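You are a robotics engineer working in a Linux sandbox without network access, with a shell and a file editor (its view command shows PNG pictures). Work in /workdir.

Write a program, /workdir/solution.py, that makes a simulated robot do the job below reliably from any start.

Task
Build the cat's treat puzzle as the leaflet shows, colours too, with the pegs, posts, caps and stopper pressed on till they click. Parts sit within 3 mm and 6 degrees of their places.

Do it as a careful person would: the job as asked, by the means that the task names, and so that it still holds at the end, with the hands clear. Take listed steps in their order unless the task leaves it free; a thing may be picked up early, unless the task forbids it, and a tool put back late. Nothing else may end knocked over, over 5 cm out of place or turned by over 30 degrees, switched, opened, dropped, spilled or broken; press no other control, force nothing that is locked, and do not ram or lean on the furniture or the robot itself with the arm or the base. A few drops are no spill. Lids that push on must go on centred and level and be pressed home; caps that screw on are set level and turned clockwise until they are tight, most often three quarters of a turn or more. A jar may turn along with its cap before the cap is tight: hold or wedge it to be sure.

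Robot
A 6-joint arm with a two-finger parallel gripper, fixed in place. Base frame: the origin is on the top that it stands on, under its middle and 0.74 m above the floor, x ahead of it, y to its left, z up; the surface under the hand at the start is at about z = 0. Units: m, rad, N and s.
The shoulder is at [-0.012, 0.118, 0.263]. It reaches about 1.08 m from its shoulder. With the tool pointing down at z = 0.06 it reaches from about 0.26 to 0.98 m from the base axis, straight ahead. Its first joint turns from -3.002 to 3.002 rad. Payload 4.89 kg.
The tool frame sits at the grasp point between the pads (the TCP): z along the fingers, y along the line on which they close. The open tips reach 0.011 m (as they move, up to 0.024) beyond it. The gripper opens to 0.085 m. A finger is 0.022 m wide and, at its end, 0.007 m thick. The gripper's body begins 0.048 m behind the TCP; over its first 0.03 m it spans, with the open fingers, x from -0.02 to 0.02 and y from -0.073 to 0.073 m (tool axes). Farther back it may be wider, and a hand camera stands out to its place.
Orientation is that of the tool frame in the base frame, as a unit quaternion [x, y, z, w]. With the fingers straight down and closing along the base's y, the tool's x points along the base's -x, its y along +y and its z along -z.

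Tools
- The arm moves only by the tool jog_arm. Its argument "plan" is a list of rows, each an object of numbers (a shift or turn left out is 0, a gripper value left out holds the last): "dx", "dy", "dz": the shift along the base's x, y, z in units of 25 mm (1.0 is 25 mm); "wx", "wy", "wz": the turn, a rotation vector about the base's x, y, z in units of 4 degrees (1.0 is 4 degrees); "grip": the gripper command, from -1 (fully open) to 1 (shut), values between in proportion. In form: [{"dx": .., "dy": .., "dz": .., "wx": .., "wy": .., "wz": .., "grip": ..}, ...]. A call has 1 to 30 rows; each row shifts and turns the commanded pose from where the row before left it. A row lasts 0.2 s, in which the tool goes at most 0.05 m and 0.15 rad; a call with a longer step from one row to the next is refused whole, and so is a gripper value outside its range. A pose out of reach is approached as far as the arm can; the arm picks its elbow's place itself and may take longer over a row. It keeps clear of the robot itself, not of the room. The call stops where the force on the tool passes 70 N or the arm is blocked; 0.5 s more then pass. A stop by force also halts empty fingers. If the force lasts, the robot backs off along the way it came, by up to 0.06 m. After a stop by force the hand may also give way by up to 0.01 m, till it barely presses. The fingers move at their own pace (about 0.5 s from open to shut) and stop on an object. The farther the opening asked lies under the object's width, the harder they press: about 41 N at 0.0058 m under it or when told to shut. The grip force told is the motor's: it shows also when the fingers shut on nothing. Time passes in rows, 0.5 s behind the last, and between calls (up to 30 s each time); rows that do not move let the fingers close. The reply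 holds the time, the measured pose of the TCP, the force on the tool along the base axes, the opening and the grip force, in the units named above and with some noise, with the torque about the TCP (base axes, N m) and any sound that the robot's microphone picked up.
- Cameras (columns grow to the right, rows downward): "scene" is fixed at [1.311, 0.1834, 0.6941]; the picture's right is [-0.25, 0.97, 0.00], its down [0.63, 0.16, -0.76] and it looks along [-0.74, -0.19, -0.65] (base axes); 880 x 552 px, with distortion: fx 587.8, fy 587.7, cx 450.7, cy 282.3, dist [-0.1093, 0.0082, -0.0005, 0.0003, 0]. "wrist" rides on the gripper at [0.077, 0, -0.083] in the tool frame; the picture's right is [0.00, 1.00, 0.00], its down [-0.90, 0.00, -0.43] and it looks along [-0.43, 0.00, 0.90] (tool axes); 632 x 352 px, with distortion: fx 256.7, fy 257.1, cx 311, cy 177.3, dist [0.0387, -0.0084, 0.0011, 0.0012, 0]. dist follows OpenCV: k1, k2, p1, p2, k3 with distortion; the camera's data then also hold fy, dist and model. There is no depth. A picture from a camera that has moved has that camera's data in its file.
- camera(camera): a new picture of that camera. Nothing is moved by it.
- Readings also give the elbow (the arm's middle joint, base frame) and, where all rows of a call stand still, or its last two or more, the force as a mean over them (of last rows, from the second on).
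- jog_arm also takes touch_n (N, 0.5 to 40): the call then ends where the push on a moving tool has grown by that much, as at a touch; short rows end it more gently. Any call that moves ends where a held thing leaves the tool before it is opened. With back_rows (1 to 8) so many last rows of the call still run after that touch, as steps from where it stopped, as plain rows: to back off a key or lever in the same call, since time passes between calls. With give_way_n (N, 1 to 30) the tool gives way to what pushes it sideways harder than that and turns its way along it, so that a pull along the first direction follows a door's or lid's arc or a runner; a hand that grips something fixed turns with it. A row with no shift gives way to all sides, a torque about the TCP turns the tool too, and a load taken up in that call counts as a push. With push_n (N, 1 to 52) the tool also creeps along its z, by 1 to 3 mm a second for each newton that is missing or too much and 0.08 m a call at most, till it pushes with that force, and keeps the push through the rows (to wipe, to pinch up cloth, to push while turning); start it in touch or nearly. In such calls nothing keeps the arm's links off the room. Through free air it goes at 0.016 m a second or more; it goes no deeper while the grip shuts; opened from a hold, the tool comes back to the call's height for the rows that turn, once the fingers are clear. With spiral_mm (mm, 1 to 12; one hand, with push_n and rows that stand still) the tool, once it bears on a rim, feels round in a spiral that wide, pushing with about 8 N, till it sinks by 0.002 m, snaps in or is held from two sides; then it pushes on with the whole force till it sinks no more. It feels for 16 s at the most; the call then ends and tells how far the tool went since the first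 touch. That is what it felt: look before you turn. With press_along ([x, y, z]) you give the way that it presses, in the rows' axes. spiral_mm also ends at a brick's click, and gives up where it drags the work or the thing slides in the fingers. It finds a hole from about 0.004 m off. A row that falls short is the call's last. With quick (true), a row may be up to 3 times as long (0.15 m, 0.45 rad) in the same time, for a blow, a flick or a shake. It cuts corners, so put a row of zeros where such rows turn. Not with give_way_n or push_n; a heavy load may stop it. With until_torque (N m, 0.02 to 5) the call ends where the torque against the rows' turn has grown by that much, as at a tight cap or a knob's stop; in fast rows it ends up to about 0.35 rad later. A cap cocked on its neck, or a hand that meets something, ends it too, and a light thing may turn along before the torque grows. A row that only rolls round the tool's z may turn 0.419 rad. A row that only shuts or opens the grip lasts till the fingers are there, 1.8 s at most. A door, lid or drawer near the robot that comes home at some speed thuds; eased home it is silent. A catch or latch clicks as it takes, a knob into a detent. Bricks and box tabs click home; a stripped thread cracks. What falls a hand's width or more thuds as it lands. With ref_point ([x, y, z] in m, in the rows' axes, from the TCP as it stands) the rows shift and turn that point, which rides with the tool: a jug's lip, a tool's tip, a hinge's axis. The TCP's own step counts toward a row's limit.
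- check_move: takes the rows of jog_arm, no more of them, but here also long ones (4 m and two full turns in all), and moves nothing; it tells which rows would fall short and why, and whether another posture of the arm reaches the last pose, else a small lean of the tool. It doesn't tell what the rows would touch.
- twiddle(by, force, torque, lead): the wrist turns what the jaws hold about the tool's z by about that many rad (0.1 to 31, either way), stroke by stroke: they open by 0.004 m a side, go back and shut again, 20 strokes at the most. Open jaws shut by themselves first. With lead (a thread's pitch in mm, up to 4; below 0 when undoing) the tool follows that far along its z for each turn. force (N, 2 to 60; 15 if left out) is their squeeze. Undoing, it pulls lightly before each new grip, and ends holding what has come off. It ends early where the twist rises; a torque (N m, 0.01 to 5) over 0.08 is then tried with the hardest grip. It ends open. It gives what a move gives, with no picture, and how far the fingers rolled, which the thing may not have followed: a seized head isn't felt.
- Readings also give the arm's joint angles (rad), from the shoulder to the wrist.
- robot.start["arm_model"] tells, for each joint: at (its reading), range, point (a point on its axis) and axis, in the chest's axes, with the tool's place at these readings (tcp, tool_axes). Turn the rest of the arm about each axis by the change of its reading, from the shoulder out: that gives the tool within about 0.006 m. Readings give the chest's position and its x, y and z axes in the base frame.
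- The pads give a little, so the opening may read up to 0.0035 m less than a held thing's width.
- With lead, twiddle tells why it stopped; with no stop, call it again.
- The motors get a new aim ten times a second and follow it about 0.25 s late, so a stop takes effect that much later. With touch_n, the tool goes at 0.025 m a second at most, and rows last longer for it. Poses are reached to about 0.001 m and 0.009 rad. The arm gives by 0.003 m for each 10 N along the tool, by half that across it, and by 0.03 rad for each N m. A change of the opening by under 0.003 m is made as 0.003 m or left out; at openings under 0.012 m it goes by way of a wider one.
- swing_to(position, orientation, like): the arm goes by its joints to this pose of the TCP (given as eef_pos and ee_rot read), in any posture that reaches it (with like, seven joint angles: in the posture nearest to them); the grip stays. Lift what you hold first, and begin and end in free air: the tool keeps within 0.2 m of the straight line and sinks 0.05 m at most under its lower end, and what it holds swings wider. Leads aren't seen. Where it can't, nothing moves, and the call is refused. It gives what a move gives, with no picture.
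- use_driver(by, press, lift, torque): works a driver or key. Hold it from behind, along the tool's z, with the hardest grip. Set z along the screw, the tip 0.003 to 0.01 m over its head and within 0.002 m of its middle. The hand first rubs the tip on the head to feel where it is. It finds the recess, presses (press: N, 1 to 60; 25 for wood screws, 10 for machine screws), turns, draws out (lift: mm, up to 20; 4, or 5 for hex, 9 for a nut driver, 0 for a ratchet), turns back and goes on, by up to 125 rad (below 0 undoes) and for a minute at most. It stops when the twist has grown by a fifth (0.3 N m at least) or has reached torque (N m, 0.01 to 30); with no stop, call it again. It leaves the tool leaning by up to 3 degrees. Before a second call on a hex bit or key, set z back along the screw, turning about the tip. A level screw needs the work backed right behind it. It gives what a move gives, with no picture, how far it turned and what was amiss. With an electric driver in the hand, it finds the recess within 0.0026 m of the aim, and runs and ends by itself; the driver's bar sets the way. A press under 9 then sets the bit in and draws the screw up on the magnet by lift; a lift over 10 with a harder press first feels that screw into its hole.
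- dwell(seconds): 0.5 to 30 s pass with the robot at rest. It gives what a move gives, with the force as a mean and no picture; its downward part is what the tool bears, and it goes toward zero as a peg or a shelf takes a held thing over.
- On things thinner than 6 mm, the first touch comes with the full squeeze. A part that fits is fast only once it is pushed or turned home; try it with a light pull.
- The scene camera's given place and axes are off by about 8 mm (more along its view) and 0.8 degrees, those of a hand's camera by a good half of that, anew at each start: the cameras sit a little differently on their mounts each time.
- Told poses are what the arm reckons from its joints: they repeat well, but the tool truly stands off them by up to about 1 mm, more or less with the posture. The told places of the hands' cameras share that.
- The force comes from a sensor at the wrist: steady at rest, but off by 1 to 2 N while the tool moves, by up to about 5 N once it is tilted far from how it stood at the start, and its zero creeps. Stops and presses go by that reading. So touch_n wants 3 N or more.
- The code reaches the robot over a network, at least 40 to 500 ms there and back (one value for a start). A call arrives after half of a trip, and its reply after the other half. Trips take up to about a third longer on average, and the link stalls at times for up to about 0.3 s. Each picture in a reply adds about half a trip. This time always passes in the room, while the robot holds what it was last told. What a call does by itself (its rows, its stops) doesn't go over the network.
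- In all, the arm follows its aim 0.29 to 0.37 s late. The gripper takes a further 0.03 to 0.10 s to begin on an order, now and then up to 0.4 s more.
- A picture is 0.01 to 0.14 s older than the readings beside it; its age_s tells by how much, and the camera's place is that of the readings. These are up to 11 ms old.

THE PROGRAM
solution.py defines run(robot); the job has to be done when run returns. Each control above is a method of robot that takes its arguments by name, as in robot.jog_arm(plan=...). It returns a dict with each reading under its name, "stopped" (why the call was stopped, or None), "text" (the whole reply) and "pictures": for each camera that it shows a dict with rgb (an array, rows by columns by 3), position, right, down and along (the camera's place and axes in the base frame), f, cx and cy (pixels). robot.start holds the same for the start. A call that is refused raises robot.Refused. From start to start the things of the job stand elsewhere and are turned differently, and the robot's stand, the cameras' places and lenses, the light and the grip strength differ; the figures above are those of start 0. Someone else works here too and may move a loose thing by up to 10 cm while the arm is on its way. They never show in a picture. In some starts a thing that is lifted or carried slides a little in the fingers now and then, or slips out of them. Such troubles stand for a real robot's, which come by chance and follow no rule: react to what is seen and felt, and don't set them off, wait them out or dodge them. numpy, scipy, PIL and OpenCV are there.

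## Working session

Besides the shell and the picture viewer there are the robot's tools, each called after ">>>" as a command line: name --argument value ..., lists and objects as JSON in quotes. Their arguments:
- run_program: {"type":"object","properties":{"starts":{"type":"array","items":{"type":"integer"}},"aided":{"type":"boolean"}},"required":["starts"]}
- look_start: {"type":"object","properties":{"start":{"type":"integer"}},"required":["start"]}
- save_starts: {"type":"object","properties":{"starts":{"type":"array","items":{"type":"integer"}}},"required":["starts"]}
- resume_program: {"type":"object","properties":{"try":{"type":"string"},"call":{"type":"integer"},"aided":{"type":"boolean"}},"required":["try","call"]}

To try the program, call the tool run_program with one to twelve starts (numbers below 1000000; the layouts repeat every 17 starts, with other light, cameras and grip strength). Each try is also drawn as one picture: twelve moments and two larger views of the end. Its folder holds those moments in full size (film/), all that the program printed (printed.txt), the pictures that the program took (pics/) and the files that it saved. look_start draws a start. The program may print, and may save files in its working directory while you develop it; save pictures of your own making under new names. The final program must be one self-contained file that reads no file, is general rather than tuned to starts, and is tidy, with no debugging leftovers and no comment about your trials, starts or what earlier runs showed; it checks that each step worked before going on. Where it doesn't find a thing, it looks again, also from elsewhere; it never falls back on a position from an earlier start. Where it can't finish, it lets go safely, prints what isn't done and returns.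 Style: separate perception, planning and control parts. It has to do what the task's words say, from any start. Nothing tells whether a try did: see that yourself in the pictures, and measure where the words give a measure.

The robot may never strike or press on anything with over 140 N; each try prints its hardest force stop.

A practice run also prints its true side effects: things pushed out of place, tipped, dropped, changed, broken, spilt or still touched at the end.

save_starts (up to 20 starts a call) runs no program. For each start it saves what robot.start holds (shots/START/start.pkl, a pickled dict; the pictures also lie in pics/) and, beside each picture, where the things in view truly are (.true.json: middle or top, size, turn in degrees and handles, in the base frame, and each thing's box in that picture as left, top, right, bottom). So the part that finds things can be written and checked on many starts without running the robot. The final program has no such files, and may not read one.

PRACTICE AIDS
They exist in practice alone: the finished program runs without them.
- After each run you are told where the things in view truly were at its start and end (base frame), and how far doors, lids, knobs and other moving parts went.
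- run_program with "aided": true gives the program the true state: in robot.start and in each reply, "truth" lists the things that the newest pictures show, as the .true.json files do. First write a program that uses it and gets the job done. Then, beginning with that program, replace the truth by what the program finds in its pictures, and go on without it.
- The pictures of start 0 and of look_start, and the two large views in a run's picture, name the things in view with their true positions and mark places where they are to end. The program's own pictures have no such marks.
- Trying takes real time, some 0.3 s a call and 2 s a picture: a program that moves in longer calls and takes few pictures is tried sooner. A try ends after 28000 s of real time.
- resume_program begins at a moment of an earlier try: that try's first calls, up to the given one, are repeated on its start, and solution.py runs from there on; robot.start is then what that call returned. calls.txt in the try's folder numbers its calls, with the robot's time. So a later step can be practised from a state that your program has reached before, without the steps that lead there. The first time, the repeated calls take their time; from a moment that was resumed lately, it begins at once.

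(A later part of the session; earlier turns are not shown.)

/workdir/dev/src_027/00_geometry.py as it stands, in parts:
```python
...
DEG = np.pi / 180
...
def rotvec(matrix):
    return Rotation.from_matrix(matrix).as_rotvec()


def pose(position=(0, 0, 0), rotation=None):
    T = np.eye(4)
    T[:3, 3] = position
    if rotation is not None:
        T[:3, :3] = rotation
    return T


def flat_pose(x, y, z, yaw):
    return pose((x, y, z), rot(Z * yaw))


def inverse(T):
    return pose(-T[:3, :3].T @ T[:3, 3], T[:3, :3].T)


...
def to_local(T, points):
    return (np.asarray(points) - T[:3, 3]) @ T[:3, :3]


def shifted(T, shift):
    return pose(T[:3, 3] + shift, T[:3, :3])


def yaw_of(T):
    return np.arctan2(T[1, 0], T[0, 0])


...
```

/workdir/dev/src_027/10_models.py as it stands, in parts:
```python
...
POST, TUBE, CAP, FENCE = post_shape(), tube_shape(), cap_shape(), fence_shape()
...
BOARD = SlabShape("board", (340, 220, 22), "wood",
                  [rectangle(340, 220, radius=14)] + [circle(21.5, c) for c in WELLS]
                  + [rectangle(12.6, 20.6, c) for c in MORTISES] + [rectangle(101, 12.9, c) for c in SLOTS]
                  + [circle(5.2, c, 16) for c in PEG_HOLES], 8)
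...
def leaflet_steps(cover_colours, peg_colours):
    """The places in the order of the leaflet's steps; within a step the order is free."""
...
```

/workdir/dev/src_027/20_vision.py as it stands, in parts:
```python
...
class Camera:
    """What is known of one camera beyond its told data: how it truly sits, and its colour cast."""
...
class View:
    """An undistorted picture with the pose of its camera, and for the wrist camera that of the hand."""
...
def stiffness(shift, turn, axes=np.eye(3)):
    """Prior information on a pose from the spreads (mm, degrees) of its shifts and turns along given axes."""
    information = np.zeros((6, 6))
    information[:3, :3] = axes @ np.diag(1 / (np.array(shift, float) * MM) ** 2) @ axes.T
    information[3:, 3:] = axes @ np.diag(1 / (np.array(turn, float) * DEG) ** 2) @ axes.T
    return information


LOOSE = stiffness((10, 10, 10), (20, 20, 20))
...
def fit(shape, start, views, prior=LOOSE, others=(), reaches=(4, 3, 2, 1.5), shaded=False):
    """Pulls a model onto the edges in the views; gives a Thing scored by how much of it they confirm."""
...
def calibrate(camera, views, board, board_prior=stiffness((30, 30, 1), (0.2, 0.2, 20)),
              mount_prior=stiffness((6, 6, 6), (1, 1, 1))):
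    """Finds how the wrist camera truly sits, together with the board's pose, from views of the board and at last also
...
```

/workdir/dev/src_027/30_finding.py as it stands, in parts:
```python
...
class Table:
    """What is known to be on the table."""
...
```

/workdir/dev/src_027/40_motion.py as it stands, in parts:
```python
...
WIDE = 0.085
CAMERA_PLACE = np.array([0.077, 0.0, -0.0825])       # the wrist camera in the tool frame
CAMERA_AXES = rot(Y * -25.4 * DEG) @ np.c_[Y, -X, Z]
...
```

View /workdir/dev/z1.png

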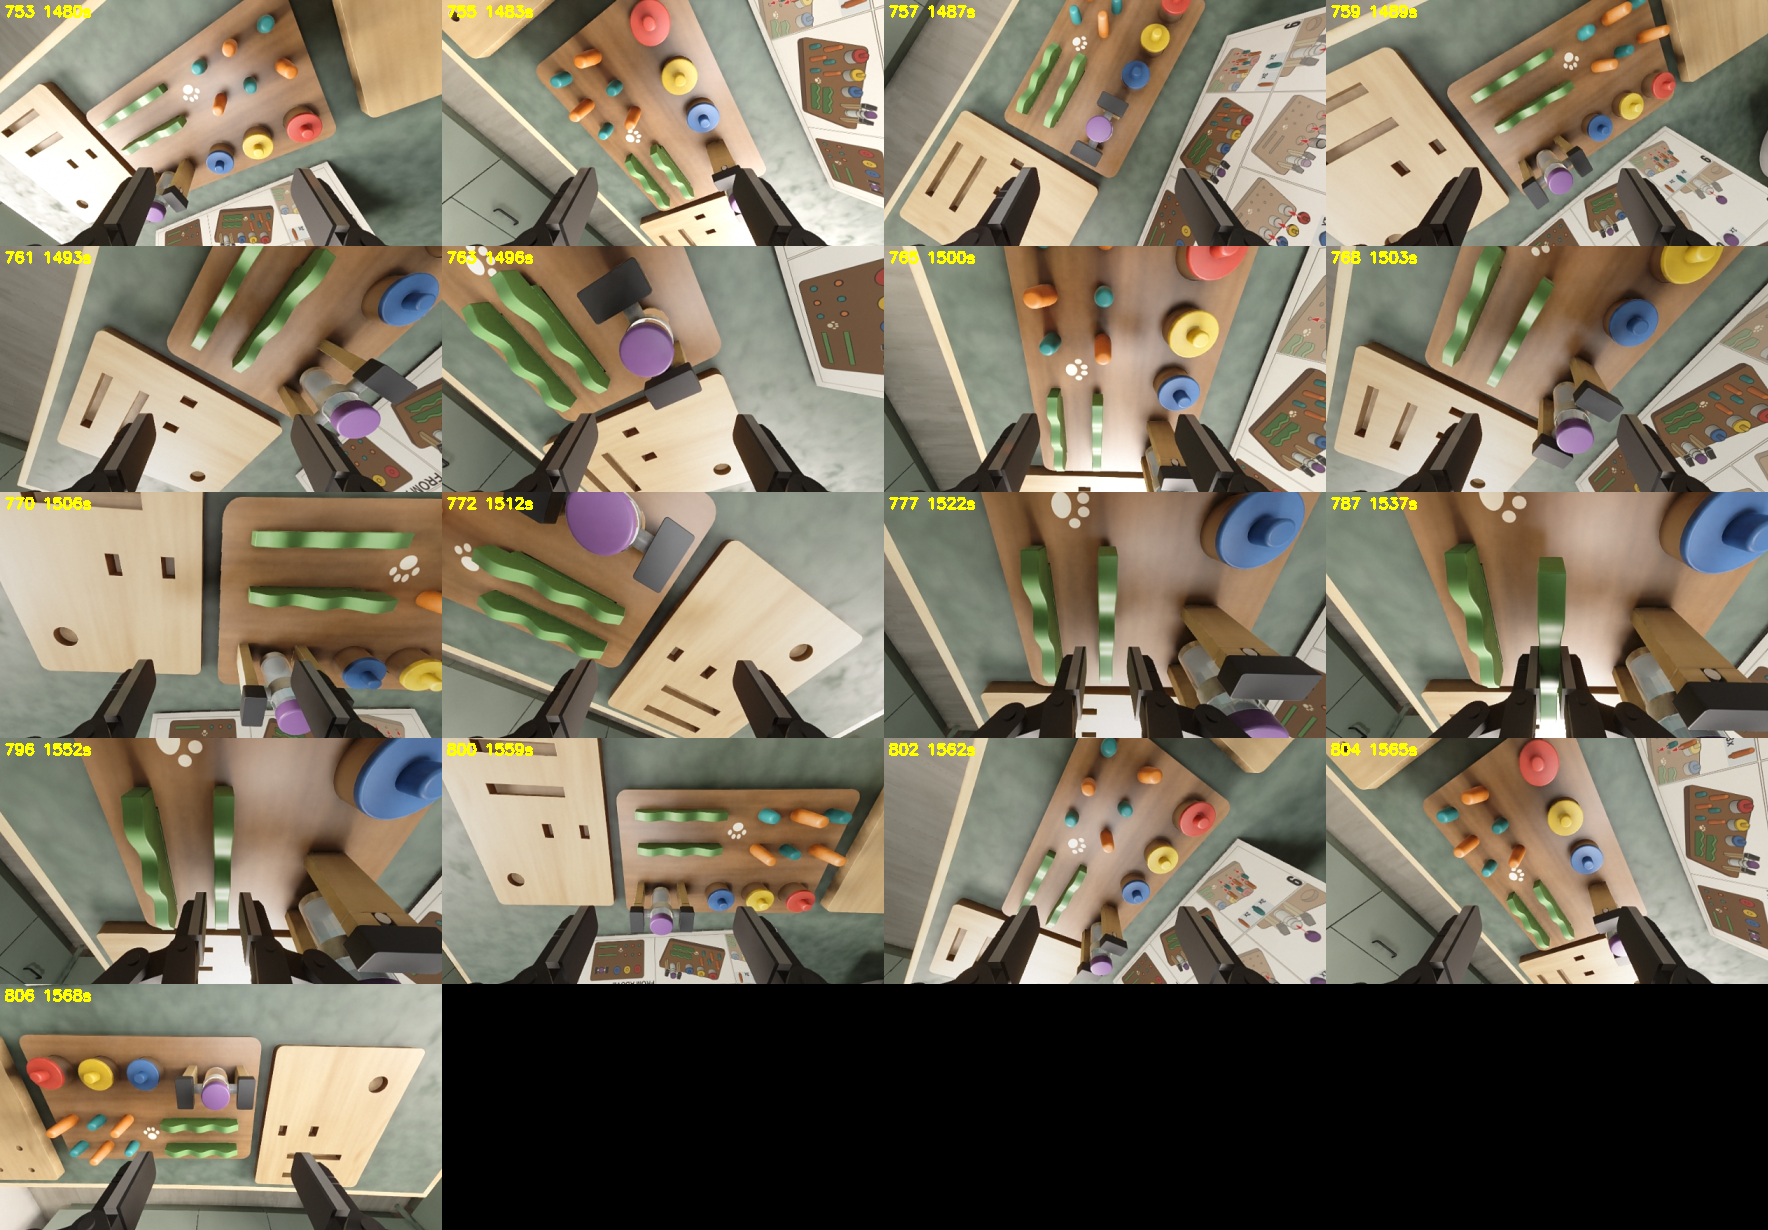

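```bash
cd /workdir && cat > dev/t_fence.py <<'E'
exec(open('/workdir/dev/lib.py').read())
run='runs/027_start410';calls=[l.split() for l in open(run+'/calls.txt')];cams=[int(c[0]) for c in calls if c[3]=='camera']
files=[f for f in sorted(glob.glob(run+'/pics/*.png')) if '/000_' not in f];F=dict(zip(cams,files))
cam=Camera();mount=inverse(pose(CAMERA_PLACE,CAMERA_AXES))
def view(i,hand=True):
    j=json.load(open(F[i][:-3]+'json'));j['rgb']=cv2.imread(F[i])[:,:,::-1];v=View(j,cam)
    if hand: v.tool,v.opening=v.told@mount,WIDE
    return v
_p=print
def print(*a): pass
wr=[i for i in cams if i<24 and 'wrist' in F[i]]
b=calibrate(cam,[view(i) for i in wr],flat_pose(.492,-.438,0,2*DEG));_p('board',round(b.score,2),b.pose[:3,3]*1e3,yaw_of(b.pose)/DEG,cam.mount[:3,3]*1e3)
steps=leaflet_steps(['red','yellow','blue'],['orange','teal']*3);places=[p for s in steps for p in s]
t=Table();t.board=b;t.seated=places
for name,ids in (('before, inspection',(753,755,757,759)),('before, close',(761,763,765)),('before, close 2',(768,770,772)),('after',(800,802,804,806))):
    vs=[view(i) for i in ids]
    B=fit(BOARD,b.pose,vs,stiffness((1.5,1.5,.15),(.03,.03,.6)),t.parts,(7,5,3,2,1.5))
    for place in steps[6]:
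        home=B.pose@place.pose;others=[t.home(p) for p in places if p is not place]
        part=max((fit(FENCE,shifted(home,Z*r),vs,LOOSE,others,(6,4,3,2,1.5)) for r in (0,.006,.012)),key=lambda t:t.score)
        _p(name,place.spot,'score %.2f'%part.score,'middle off',(to_local(home,part.centre)-FENCE.centre)*1e3,'turn',rotvec(home[:3,:3].T@part.pose[:3,:3])/DEG,'board',(B.pose-b.pose)[:3,3]*1e3)
E
export OMP_NUM_THREADS=1; python dev/t_fence.py; for f in runs/02[2346]_*/trace.txt; do grep -h -B1 "verify again" $f; done | grep -v '^--'
```

```text
board 0.95 [ 491.46 -437.74   -1.05] 1.5381196751117758 [-3.11 -6.1   6.54]
before, inspection (78, -26, 10) score 0.60 middle off [-0.62 -0.27  6.44] turn [0.78 6.2  0.02] board [ 0.34 -0.32  0.04]
before, inspection (78, -78, 10) score 0.79 middle off [ 0.71 -0.4  -0.39] turn [0.16 0.11 0.01] board [ 0.34 -0.32  0.04]
before, close (78, -26, 10) score 0.65 middle off [-0.53 -0.12  6.49] turn [ 1.2   6.34 -0.01] board [ 0.5  -0.34  0.07]
before, close (78, -78, 10) score 0.63 middle off [ 0.53 -0.11 -0.28] turn [ 1.18  0.07 -0.02] board [ 0.5  -0.34  0.07]
before, close 2 (78, -26, 10) score 0.74 middle off [-0.82 -0.33  6.29] turn [0.39 6.3  0.  ] board [ 0.68 -0.17  0.01]
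before, close 2 (78, -78, 10) score 0.71 middle off [ 0.49 -0.42 -0.59] turn [0.59 0.26 0.03] board [ 0.68 -0.17  0.01]
after (78, -26, 10) score 0.59 middle off [-0.28 -0.04 -0.55] turn [1.76 0.08 0.03] board [ 0.38 -0.46  0.06]
after (78, -78, 10) score 0.70 middle off [ 0.77 -0.48 -0.42] turn [-0.32  0.11 -0.07] board [ 0.38 -0.46  0.06]
[752]       track board 0.75 313 [-0.08  0.19 -0.17] -0.0
[752]       verify again 0.8 272 [ 0.24 -0.49  0.12] 0.4
[773]       track board 0.68 300 [-0.34  0.34 -0.2 ] -0.03
[773]       verify again 0.67 119 [-0.3   1.15  6.88] 9.1
[797]       track board 0.72 356 [ 1.34 -0.27 -0.16] -0.04
[797]       verify again 0.68 140 [-0.28  0.52  4.59] 4.6
[456]       track board 0.79 329 [-4.12  1.7  -0.02] 1.3
[456]       verify again 0.79 328 [ 0.3   0.22 -0.32] 0.6
[674]       track board 0.81 293 [-0.01  0.22  0.1 ] 0.01
[674]       verify again 0.72 271 [ 1.03  0.33 -0.18] 0.9
[855]       track board 0.82 392 [0.53 0.38 0.02] 0.0
[855]       verify again 0.68 271 [0.66 0.01 0.73] 1.0
[820]       track board 0.71 320 [-0.29  0.53 -0.04] -0.04
[820]       verify again 0.65 273 [-0.25  0.26 -0.18] 0.7
[895]       track board 0.75 332 [-0.16  0.07 -0.27] 0.05
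[895]       verify again 0.7 270 [-0.71  0.01 -0.4 ] 3.5
```

```bash
cd /workdir && md5sum solution.py dev/solution_027.py && wc -l src/*.py solution.py
```

```text
64e2ddab85ec134f65d0a966c138569c  solution.py
64e2ddab85ec134f65d0a966c138569c  dev/solution_027.py
   108 src/00_geometry.py
   477 src/10_models.py
   425 src/20_vision.py
   282 src/30_finding.py
   266 src/40_motion.py
   389 src/50_grasps.py
   233 src/60_control.py
   264 src/70_survey.py
   436 src/80_build.py
  2847 solution.py
  5727 total
```

```bash
cd /workdir && cat src/80_build.py
```

```text
# ======================================================================================
# Control: building
# ======================================================================================

CLEAR_OF_HOLE = 0.018           # the height over a hole's mouth from which the hand takes a last look
TIP_PUSHES = (25, 38, 52)       # N
GRIP_PUSHES = (0.35, 0.62, 0.78)    # as shares of the grip's force; a part slides between the pads under a harder push
TAPS = np.array([(2, 0), (-2, 0), (1, 1.7), (-1, -1.7), (-1, 1.7), (1, -1.7), (4, 0), (-4, 0), (3, 1.7), (-3, -1.7),
                 (3, -1.7), (-3, 1.7)]) * MM        # along the pads and across them


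class Builder:
    def __init__(self, robot):
        self.table, self.hand = Table(), Hand(robot)
        self.pilot = Pilot(self.hand, self.table)
        self.surveyor = Surveyor(self.pilot)
        self.places = []
        self.latched = set()                    # the places at which a part has clicked
        self.stuck = set()                      # those at which pressing did not get it home
        self.spots = []                         # free spots for putting the held part down
        self.vain_grips = []                    # the tool poses in which taking a part has failed
        self.setbacks = 0                       # since the last part went home
        self.parkings = 0                       # likewise
        self.shoves = 0
        self.misses = 0                         # vain tries to seat the held part
        self.sure_hold = True                   # whether it is known how the held part sits; if not, it is put down
        self.in_doubt = False                   # whether setbacks suggest that things no longer lie as they were seen

    def is_done(self, place):
        return place in self.table.seated and (place in self.latched or not place.clicks)

    def build(self):
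        steps = self.surveyor.survey()
        self.places = [place for step in steps for place in step]
        for _ in range(3):
            for step in steps:
                self.do_step(step)
            self.surveyor.retried(self.inspect)
            if all(map(self.is_done, self.places)):
                return

    def do_step(self, step):
        self.setbacks, self.parkings, self.vain_grips = 0, 0, []
        for _ in range(10 + 10 * len(step)):
            todo = [place for place in step if not self.is_done(place) and set(place.bases) <= set(self.table.seated)]
            if not todo and not self.pilot.load or self.setbacks > 7:
                break
            try:
                unlatched = [place for place in todo if place in self.table.seated]
                if self.pilot.load:
                    self.deliver(todo)
                elif unlatched:
                    self.press_home(unlatched[0])
                elif not self.fetch(todo):
                    break
            except Setback as setback:
                print(f"setback: {setback}")
                self.setbacks += 1
                self.in_doubt |= self.setbacks % 4 == 3
                self.pilot.check_load()
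        self.let_go()

    # ---- taking a part

    def fetch(self, places):
        """Takes a part for one of some places, or one that is in its way; tells whether there is any to take."""
        table, shapes = self.table, list(dict.fromkeys(place.shape for place in places))
        self.pilot.rise()
        self.surveyor.watch_leaflet()
        if self.in_doubt and self.setbacks:
            self.in_doubt = False
            self.surveyor.resurvey()
        for shape in [s for s in table.last_seen if table.missing(s) > 0]:
            self.surveyor.hunt(shape)
            table.last_seen.pop(shape)
        if not any(t.shape in shapes for t in table.loose) and not any(self.surveyor.hunt(shape) for shape in shapes):
            return False
        parts = [t for t in table.loose if t.shape in shapes]
        parts.sort(key=lambda t: (t.tilt < 15 * DEG, -t.pose[2, 3] // 0.008, np.linalg.norm(t.centre - table.board.centre)))
        first, neighbours = self.setbacks // 2 % len(parts), self.neighbours(parts, places)
        blockers = [t for place in places for t in table.in_the_way(place) if t not in parts]
        if self.take_any(blockers + neighbours * (self.parkings % 5 == 4), []) \
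                or self.take_any(parts[first:] + parts[:first], places) \
                or any(self.shove(tray, part) for tray in table.trays for part in parts if part in table.loose) \
                or self.take_any(blockers + parts, [], makeshift_grasps) or self.take_any(neighbours, []):
            return True
        raise Setback("no part can be taken as things lie")

    def neighbours(self, parts, places):
        """The other loose parts that lie nearest to some parts or places."""
        points = [t.centre for t in parts] + [self.table.home(place).centre for place in places]
        distances = {t: t.distance(np.array(points)).min() for t in self.table.loose if t not in parts}
        return [t for t in sorted(distances, key=distances.get) if distances[t] < 0.1][:3]

    def shove(self, tray, part):
        """Pushes a tray a little away from a part that lies close beside it; tells whether there is a way to."""
        hand, pilot = self.hand, self.pilot
        if self.shoves > 1 or tray.bears(part) or part.distance(apply(tray.pose, TRAY.surface)).min() > 0.025:
            return False
        pilot.rise()
        hand.set_opening(0)
        ways = plan_shoves(pilot.room(), hand.tool, tray, part)
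        try:
            start, end = pilot.go(ways, lambda way: (shifted(way[0], 0.03 * Z), way[1]))
        except NoWay:
            return False
        hand.settle(shifted(start, 0.03 * Z))
        if hand.feel(start, 4):
            raise Setback("the fingers did not get down beside the tray")
        self.shoves += 1
        hand.feel(end, 25, 3 * MM)
        print("   shoved", (hand.tool - start)[:3, 3] * 1e3, (end - start)[:3, 3] * 1e3, hand.force - hand.idle_force)  # DEV
        hand.feel(shifted(hand.tool, unit((start - end)[:3, 3]) * 5 * MM), 25)
        self.surveyor.resurvey()
        return True

    def take_any(self, parts, places, repertoire=usual_grasps):
        return any(part in self.table.loose and self.take(part, places, repertoire) for part in parts)

    def take(self, part, places, repertoire):
        """Picks a part up so that it can be seated, or else put down better; tells whether there is a way to."""
        table, views = self.table, self.surveyor.examine(part)
        if views is None:
            raise Setback(f"the {part.shape.name} is not where it was")
        print("  take", part.shape.name, "tilt", round(part.tilt / DEG), part.centre * 1e3)  # DEV
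        for place in places:
            if place.shape is part.shape and place not in self.stuck and self.sits_in(part, place):
                table.loose.remove(part)
                table.seated.append(place)
                return True
        self.spots, self.sure_hold = [], table.knows_attitude(part) and repertoire is usual_grasps
        if self.sure_hold and self.take_for(part, home_goals(table, part, places), views, repertoire):
            return True
        self.spots = self.surveyor.find_spots(part.centre)
        return self.take_for(part, parking_goals(part.shape, self.spots, part.tilt + 10 * DEG), views, repertoire)

    def take_for(self, part, goals, views, repertoire):
        """Picks a part up so that it can be left at one of some goals; tells whether there is a way to."""
        stops = varied(plan_pickups(self.pilot.room(part), self.hand.tool, part, goals, repertoire), self.vain_grips)
        try:
            stop = self.pilot.go(stops, lambda stop: (stop.hover, stop.tool), lambda stop: stop.opening)
        except NoWay:
            return False
        print("   pick w", stop.pinch.width, "open", round(stop.opening * 1e3), "cost", round(stop.cost, 1), "lean", round(angle_between(stop.tool[:3, 2], -Z) / DEG), "to", stop.goal.place and stop.goal.place.spot)  # DEV
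        try:
            self.close_on(part, stop, views)
        except Setback:
            self.vain_grips.append(stop.tool)
            raise
        return True

    def close_on(self, part, stop, views):
        """From over a part: takes a last look, goes down round it, grips it and lifts it."""
        table, hand, shape = self.table, self.hand, part.shape
        hand.settle(stop.hover)
        view, others = hand.wrist_view(), table.besides(part)
        now = table.settled(shape, stop.part.pose, views + [view] * 2, others, (4, 3, 2, 1.5))
        now.pose = spun_like(now.pose, stop.part.pose) if shape.is_round else now.pose
        last = judged(shape, now.pose, [view], others, shaded=True)
        print("      hover", round(now.score, 2), round(last.score, 2), round(last.seen), (now.centre - stop.part.centre) * 1e3, round(gap(now.pose, stop.part.pose)[1] / DEG, 1))  # DEV
        if last.score < LOST and last.seen > 30 or np.linalg.norm(now.centre - stop.part.centre) > 4 * MM:
            raise Setback(f"the {shape.name} has moved")
        tool = shifted(stop.tool, (now.centre - stop.part.centre) * (1, 1, 0))
        hand.settle(shifted(tool, Z * (hand.tool[2, 3] - tool[2, 3])), Z * tip_reach(stop.opening))
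        aim = shifted(hand.tool, Z * (tool[2, 3] - hand.tool[2, 3]))
        touched = hand.feel(shifted(aim, 6 * MM * Z), 5) or hand.feel(aim, 4, 2 * MM)
        if touched: print("      touch at", round((hand.tool[2, 3] - aim[2, 3]) * 1e3, 1))  # DEV
        if hand.tool[2, 3] > aim[2, 3] + 2.5 * MM:
            raise Setback(f"the fingers did not get down round the {shape.name}")
        if touched:
            hand.withdraw(2 * MM)
        hand.set_opening(0)
        print("      grip", round(hand.opening * 1e3, 1), hand.force - hand.idle_force, (hand.tool - tool)[:3, 3] * 1e3)  # DEV
        if not -4.5 * MM < hand.opening - stop.pinch.width * MM < 1.5 * MM:
            hand.set_opening(stop.opening)
            raise Setback(f"the fingers did not get hold of the {shape.name}")
        table.loose.remove(part)
        load = Thing(shape, inverse(hand.tool) @ now.pose)
        self.pilot.load, self.pilot.pinch, self.misses = Thing(shape, centred(load, stop.pinch)), stop.pinch, 0

    # ---- setting a part down

    def deliver(self, places):
        """Seats the held part in one of some places, or else puts it down where it can be taken better."""
        pilot, places = self.pilot, places if self.sure_hold else []
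        goals = home_goals(self.table, pilot.load, places)
        stops = list(itertools.islice(plan_deliveries(pilot.room(), self.hand.tool, pilot.load, pilot.pinch, goals), 12))
        if (self.misses == 3 or not stops) and self.park(places):
            return
        if not stops:
            raise Setback(f"there is no room to set the {pilot.load.shape.name} down")
        first = 2 * self.misses % len(stops)
        self.seat(stops[first:] + stops[:first])

    def seat(self, stops):
        table, hand, pilot = self.table, self.hand, self.pilot

        def ends(stop):
            return shifted(stop.tool, Z * (stop.goal.place.depth * MM + CLEAR_OF_HOLE)), stop.tool

        try:
            stop = pilot.carry(stops, ends) if self.misses < 2 else pilot.go(stops, ends)
        except Setback:
            self.misses += 1
            raise
        place, spin = stop.goal.place, inverse(table.board.pose) @ stop.goal.pose
        print("   seat", place.spot, "cost", round(stop.cost, 1), "lean", round(angle_between(stop.tool[:3, 2], -Z) / DEG))  # DEV
        hand.settle(ends(stop)[0])
        view, (slid, swung) = pilot.look_at_load()
        if not self.surveyor.track(table.board, [view], [Thing(place.shape, hand.tool @ pilot.load.pose)]):
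            self.surveyor.resurvey()
            raise Setback("the board has been moved")
        home = table.board.pose @ spin
        if slid > 3 * MM or swung > 3 * DEG or gap(home, stop.goal.pose)[0] > 3 * MM:
            return
        self.misses += 1
        self.insert(place, home)
        self.release(stop.opening, stop.hover[2, 3] - stop.tool[2, 3])
        table.seated.append(place)
        self.stuck.discard(place)
        if hand.clicked and place.clicks:
            self.latched.add(place)
        else:
            self.verify(place, [hand.wrist_view()])
        self.setbacks = self.parkings = 0

    def insert(self, place, home):
        """Lowers the held part into its hole, feels for the hole if it meets the rim, and pushes it home."""
        hand, held, is_peg = self.hand, self.pilot.load.pose, place.shape in PEGS.values()
        tool = home @ inverse(held)

        def height():
            return (hand.tool @ held)[2, 3] - home[2, 3]

        def descend(to, force, step):
            return hand.feel(shifted(hand.tool, Z * (to - height())), force, step)

        hand.clicked = False
        hand.settle(shifted(tool, Z * height()), held[:3, 3])
        print("      aim error", (hand.tool @ held - home)[:2, 3] * 1e3, rotvec((hand.tool @ held)[:3, :3] @ home[:3, :3].T) / DEG)  # DEV
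        if not descend(place.depth * MM + 4 * MM, 5, 5 * MM):
            descend(-4 * MM, 11 if is_peg else 4, 2 * MM)
        print("      touch", round(height() * 1e3, 1), hand.force - hand.idle_force, hand.clicked)  # DEV
        found = height() < place.catch * MM
        if not found and height() < place.depth * MM + 6 * MM:
            found = self.tap_for_hole(tool, place) if is_peg else self.circle_for_hole(tool, place)
        self.pilot.check_load()
        if not found or not self.pilot.load:
            hand.relax()
            raise Setback(f"the {place.shape.name} did not go into its place")
        for share in GRIP_PUSHES if place.clicks else GRIP_PUSHES[:1]:
            if not hand.clicked and height() > -3 * MM:
                hand.push(share * hand.squeeze)
                print("      push", round(share * hand.squeeze), round(height() * 1e3, 1), hand.force - hand.idle_force, hand.clicked)  # DEV

    def circle_for_hole(self, home, place):
        """Rubs the held part round on the rim of its hole; home is the hand's pose with the part in place."""
        hand, rim = self.hand, self.hand.tool[2, 3]
        hand.push(10, 5, spiral_mm=4)
        print("      SPIRAL", (hand.tool - home)[:3, 3] * 1e3, hand.force - hand.idle_force, hand.clicked, str(hand.reply["stopped"])[17:50])  # DEV
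        return hand.tool[2, 3] < max(home[2, 3] + place.catch * MM, rim - place.depth * MM + 2.5 * MM)

    def tap_for_hole(self, home, place):
        """Sets a peg down here and there round its hole, since rubbing would swing it between the pads."""
        hand, across = self.hand, unit(home[:3, 1] * (1, 1, 0))
        over, taps = shifted(home, Z * (hand.tool[2, 3] - home[2, 3] + 8 * MM)), [(hand.tool[2, 3], np.zeros(3))]
        for offset in TAPS @ (np.cross(across, Z), across):
            hand.tap(shifted(over, offset), 0.016, 11)
            taps.append((hand.tool[2, 3], offset))
            print("      tap", offset[:2] * 1e3, (hand.tool - home)[:3, 3] * 1e3, hand.force - hand.idle_force, hand.clicked)  # DEV
            (lowest, best), highest = min(taps, key=lambda tap: tap[0]), max(height for height, _ in taps)
            if hand.clicked or lowest < max(home[2, 3] + place.catch * MM, highest - 4 * MM):
                if best is not offset:
                    hand.tap(shifted(over, best), 0.016, 11)
                return hand.tool[2, 3] < lowest + 2 * MM
        return False

    def release(self, opening, rise):
        self.hand.relax()
        self.hand.set_opening(opening)
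        self.pilot.load = None
        self.hand.withdraw(rise)

    def sits_in(self, part, place):
        home = self.table.board.pose @ place.pose
        turned = 0 if part.shape.is_round else abs(wrap(2 * (yaw_of(part.pose) - yaw_of(home)))) / 2
        offset = part.centre - apply(home, part.shape.centre)
        slack = place.catch / 3.6 if place.clicks else 0.65
        return (np.hypot(*offset[:2]) < max(2, 1.7 * slack) * MM and -2.5 * MM < offset[2] < 3.5 * slack * MM
                and max(part.tilt, turned) < max(4.5, 3.3 * slack) * DEG)

    def verify(self, place, views):
        """Makes sure that a part sits in its place; if it does not, it counts as loose again."""
        table, home = self.table, self.table.board.pose @ place.pose
        others = [t for t in table.besides(None) if not np.allclose(t.pose, home)]

        def best_fit(views):
            return max((fit(place.shape, shifted(home, Z * rise), views, LOOSE, others, (6, 4, 3, 2, 1.5))
                        for rise in (0, place.depth * MM / 2, place.depth * MM)), key=lambda t: t.score)

        part = best_fit(views) if len(views) > 2 else \
            fit(place.shape, home, views, stiffness((0.3, 0.3, 0.2), (0.5, 0.5, 0.5)), others, (3, 2, 1.5), shaded=True)
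        print("      verify", place.shape.name, len(views), round(part.score, 2), round(part.seen), (part.pose - home)[:3, 3] * 1e3, round(gap(part.pose, home)[1] / DEG, 1))  # DEV
        if part.score < LIKELY or not self.sits_in(part, place):
            views = self.pilot.look_round(part.centre, 3, others)
            self.surveyor.refresh(views, part.centre)
            home = table.board.pose @ place.pose
            part = best_fit(views)
            print("      verify again", round(part.score, 2), round(part.seen), (part.pose - home)[:3, 3] * 1e3, round(gap(part.pose, home)[1] / DEG, 1))  # DEV
        if part.score > LOST and self.sits_in(part, place):
            return
        table.seated.remove(place)
        self.latched.discard(place)
        if part.score > LIKELY:
            table.loose.append(part)
        else:
            self.table.lose(part)
        raise Setback(f"{place} does not sit right")

    def press_home(self, place):
        """Presses a seated part with the shut fingertips until it clicks."""
        table, hand, pilot = self.table, self.hand, self.pilot
        pilot.rise()
        hand.set_opening(0)
        others = [table.home(other) for other in table.seated if other is not place] + table.loose + table.slabs
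        tools = plan_presses(Room(hand.arm, others), hand.tool, table.home(place))
        tool = pilot.go(tools, lambda T: (shifted(T, Z * CLEAR_OF_HOLE), T))
        before = table.board.pose
        hand.settle(shifted(tool, Z * CLEAR_OF_HOLE))
        if not self.surveyor.track(table.board, [hand.wrist_view()]):
            self.surveyor.resurvey()
            raise Setback("the board has been moved")
        tool = table.board.pose @ inverse(before) @ tool
        hand.settle(shifted(tool, Z * CLEAR_OF_HOLE), Z * tip_reach(0))
        hand.clicked = False
        touched = hand.feel(shifted(hand.tool, Z * (tool[2, 3] - hand.tool[2, 3] - 4 * MM)), 4, 2 * MM)
        print("   press", place.spot, "touch", round((hand.tool - tool)[2, 3] * 1e3, 1))  # DEV
        for force in TIP_PUSHES if touched else ():
            if not hand.clicked and -3 * MM < hand.tool[2, 3] - tool[2, 3] < (place.catch + 1) * MM:
                hand.push(force, 10)
                print("      push", force, round((hand.tool - tool)[2, 3] * 1e3, 1), hand.force - hand.idle_force, hand.clicked)  # DEV
        is_home = hand.clicked or touched and abs(hand.tool[2, 3] - tool[2, 3]) < 2 * MM
        hand.relax()
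        hand.withdraw(0.025)
        if not hand.clicked:
            self.verify(place, [hand.wrist_view()])
        if is_home:
            if not hand.clicked:
                print(f"{place} is pressed home, though no click was heard")
            self.latched.add(place)
            return
        self.stuck.add(place)
        table.seated.remove(place)
        table.loose.append(table.home(place))
        raise Setback(f"{place} did not click")

    def park(self, places=()):
        """Puts the held part down on a tray, if possible so that it can be taken for one of some places; tells whether
        there is a way to."""
        hand, pilot, shape = self.hand, self.pilot, self.pilot.load.shape
        self.spots = self.spots or self.surveyor.find_spots(hand.tool[:3, 3])
        homes = home_goals(self.table, pilot.load, places)
        stops = plan_parkings(pilot.room(), hand.tool, pilot.load, pilot.pinch, self.spots, homes)
        if not stops:
            return False
        stop = pilot.carry(stops, lambda stop: (shifted(stop.tool, 0.025 * Z), stop.tool))
        print("   park", stop.part.centre * 1e3, "tilt", round(stop.part.tilt / DEG), "cost", round(stop.cost, 1), "lean", round(angle_between(stop.tool[:3, 2], -Z) / DEG))  # DEV
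        hand.settle(shifted(stop.tool, 0.025 * Z))
        slid, swung = pilot.look_at_load()[1]
        if slid > 3 * MM or swung > 6 * DEG:
            return True
        if not hand.feel(shifted(hand.tool, -0.02 * Z), 4):
            hand.feel(shifted(hand.tool, -0.01 * Z), 3, 1.5 * MM)
        part = Thing(shape, hand.tool @ pilot.load.pose)
        print("      down", (part.pose - stop.part.pose)[:3, 3] * 1e3, hand.force - hand.idle_force)  # DEV
        self.table.loose.append(part)
        if self.sure_hold:
            self.table.laid.append(part.pose)
        self.release(stop.opening, stop.hover[2, 3] - stop.tool[2, 3])
        self.spots = []
        self.parkings += 1
        return True

    def let_go(self):
        """Leaves the hand empty: the held part goes on a tray, or failing that on whatever is under it."""
        for _ in range(3):
            try:
                if self.pilot.load:
                    self.park()
            except Setback as setback:
                print(f"setback: {setback}")
                self.pilot.check_load()
        if self.pilot.load:
            self.hand.feel(shifted(self.hand.tool, -Z * lowest_point(self.hand.tool, self.hand.opening, self.pilot.load)), 4)
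            self.table.lose(Thing(self.pilot.load.shape, self.hand.tool @ self.pilot.load.pose))
            self.release(self.hand.opening + 0.01, 0.03)

    # ---- the end

    def inspect(self):
        """Looks over the board; whatever no longer sits in its place counts as loose again."""
        table = self.table
        views = self.pilot.look_over(levelled(table.board.pose) @ flat_pose(0, 0, 0.03, np.pi / 2))
        self.surveyor.refresh(views, table.board.centre)
        covered = {base for place in table.seated for base in place.bases}
        for place in [p for p in table.seated if p not in self.latched | covered]:
            try:
                self.verify(place, views_of(table.home(place).centre, views))
            except Setback as setback:
                print(f"setback: {setback}")

    def finish(self):
        """Lets go, takes the hand clear, and tells what is not done."""
        try:
            self.let_go()
            self.hand.withdraw(max(0.25 - self.hand.tool[2, 3], 0.01))
            self.hand.set_opening(WIDE)
        except Setback as setback:
            print(f"setback: {setback}")
        undone = [place for place in self.places if not self.is_done(place)]
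        for place in undone:
            print(f"not done: {place}" + (" has not clicked" if place in self.table.seated else ""))
        if not undone:
            print("the puzzle is built" if self.places else "not done: nothing is built")


def run(robot):
    builder = Builder(robot)
    try:
        builder.build()
    except Setback as setback:
        print(f"giving up: {setback}")
    finally:
        builder.finish()
```

```bash
cd /workdir && export OMP_NUM_THREADS=1 && cat runs/027_start410/printed.txt && cat dev/rawpics.py && cat dev/t_fence.py && sed -n 425,490p runs/027_start410/calls.txt | cut -c1-200
```

```text
setback: the fence at (78, -26) mm on the board does not sit right
the puzzle is built
import sys,glob,cv2,numpy as np
# usage: rawpics.py RUN cols scale a-b   (camera calls a..b of a run made without the hook)
run,cols,k=sys.argv[1],int(sys.argv[2]),float(sys.argv[3]);lo,hi=map(int,sys.argv[4].split('-'))
calls=[l.split() for l in open(run+'/calls.txt')]
cams=[(int(c[0]),float(c[1])) for c in calls if c[3]=='camera']
files=sorted(glob.glob(run+'/pics/*.png'))
files=[f for f in files if not f.split('/')[-1].startswith('000_')]
assert len(files)==len(cams),(len(files),len(cams))
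ims=[]
for (i,t),f in zip(cams,files):
    if lo<=i<=hi and 'wrist' in f:
        im=cv2.resize(cv2.imread(f),None,fx=k,fy=k,interpolation=cv2.INTER_AREA)
        cv2.putText(im,f'{i} {t:.0f}s',(4,16),0,0.5,(0,255,255),2);ims.append(im)
while len(ims)%cols: ims.append(np.zeros_like(ims[0]))
cv2.imwrite('dev/z.png',np.vstack([np.hstack(ims[i:i+cols]) for i in range(0,len(ims),cols)]));print(len(ims))
exec(open('/workdir/dev/lib.py').read())
run='runs/027_start410';calls=[l.split() for l in open(run+'/calls.txt')];cams=[int(c[0]) for c in calls if c[3]=='camera']
files=[f for f in sorted(glob.glob(run+'/pics/*.png')) if '/000_' not in f];F=dict(zip(cams,files))
cam=Camera();mount=inverse(pose(CAMERA_PLACE,CAMERA_AXES))
def view(i,hand=True):
    j=json.load(open(F[i][:-3]+'json'));j['rgb']=cv2.imread(F[i])[:,:,::-1];v=View(j,cam)
    if hand: v.tool,v.opening=v.told@mount,WIDE
    return v
_p=print
def print(*a): pass
wr=[i for i in cams if i<24 and 'wrist' in F[i]]
b=calibrate(cam,[view(i) for i in wr],flat_pose(.492,-.438,0,2*DEG));_p('board',round(b.score,2),b.pose[:3,3]*1e3,yaw_of(b.pose)/DEG,cam.mount[:3,3]*1e3)
steps=leaflet_steps(['red','yellow','blue'],['orange','teal']*3);places=[p for s in steps for p in s]
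t=Table();t.board=b;t.seated=places
for name,ids in (('before, inspection',(753,755,757,759)),('before, close',(761,763,765)),('before, close 2',(768,770,772)),('after',(800,802,804,806))):
    vs=[view(i) for i in ids]
    B=fit(BOARD,b.pose,vs,stiffness((1.5,1.5,.15),(.03,.03,.6)),t.parts,(7,5,3,2,1.5))
    for place in steps[6]:
        home=B.pose@place.pose;others=[t.home(p) for p in places if p is not place]
        part=max((fit(FENCE,shifted(home,Z*r),vs,LOOSE,others,(6,4,3,2,1.5)) for r in (0,.006,.012)),key=lambda t:t.score)
        _p(name,place.spot,'score %.2f'%part.score,'middle off',(to_local(home,part.centre)-FENCE.centre)*1e3,'turn',rotvec(home[:3,:3].T@part.pose[:3,:3])/DEG,'board',(B.pose-b.pose)[:3,3]*1e3)
425 842.3 s jog_arm
426 842.6 s check_move
427 845.8 s jog_arm
428 849.3 s jog_arm
429 850.5 s jog_arm
430 850.7 s camera
431 852.2 s jog_arm
432 854.3 s jog_arm
433 855.9 s jog_arm
434 857.2 s jog_arm
435 857.5 s check_move
436 862.2 s jog_arm
437 867.2 s jog_arm
438 870.6 s jog_arm
439 871.8 s jog_arm
440 872.0 s camera
441 873.6 s jog_arm
442 874.8 s jog_arm
443 876.2 s jog_arm
444 879.1 s jog_arm
445 881.5 s jog_arm
446 882.8 s jog_arm
447 884.1 s jog_arm
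448 885.3 s jog_arm
449 886.6 s jog_arm
450 888.6 s jog_arm
451 888.9 s camera
452 891.0 s jog_arm
453 891.3 s camera
454 892.9 s jog_arm
455 894.9 s jog_arm
456 895.2 s camera
457 900.2 s jog_arm
458 900.5 s camera
459 902.4 s jog_arm
460 903.8 s jog_arm
461 904.1 s check_move
462 906.3 s jog_arm
463 909.8 s jog_arm
464 910.0 s camera
465 912.3 s jog_arm
466 913.7 s jog_arm
467 915.0 s jog_arm
468 915.3 s check_move
469 920.6 s jog_arm
470 925.9 s jog_arm
471 931.3 s jog_arm
472 932.5 s jog_arm
473 932.8 s camera
474 934.3 s jog_arm
475 935.8 s jog_arm
476 937.7 s jog_arm
477 948.9 s jog_arm
478 951.4 s jog_arm
479 952.6 s jog_arm
480 953.8 s jog_arm
481 955.1 s jog_arm
482 956.3 s jog_arm
483 958.3 s jog_arm
484 958.5 s camera
485 960.7 s jog_arm
486 960.9 s camera
487 962.6 s jog_arm
488 964.9 s jog_arm
489 965.1 s camera
490 968.0 s jog_arm
```

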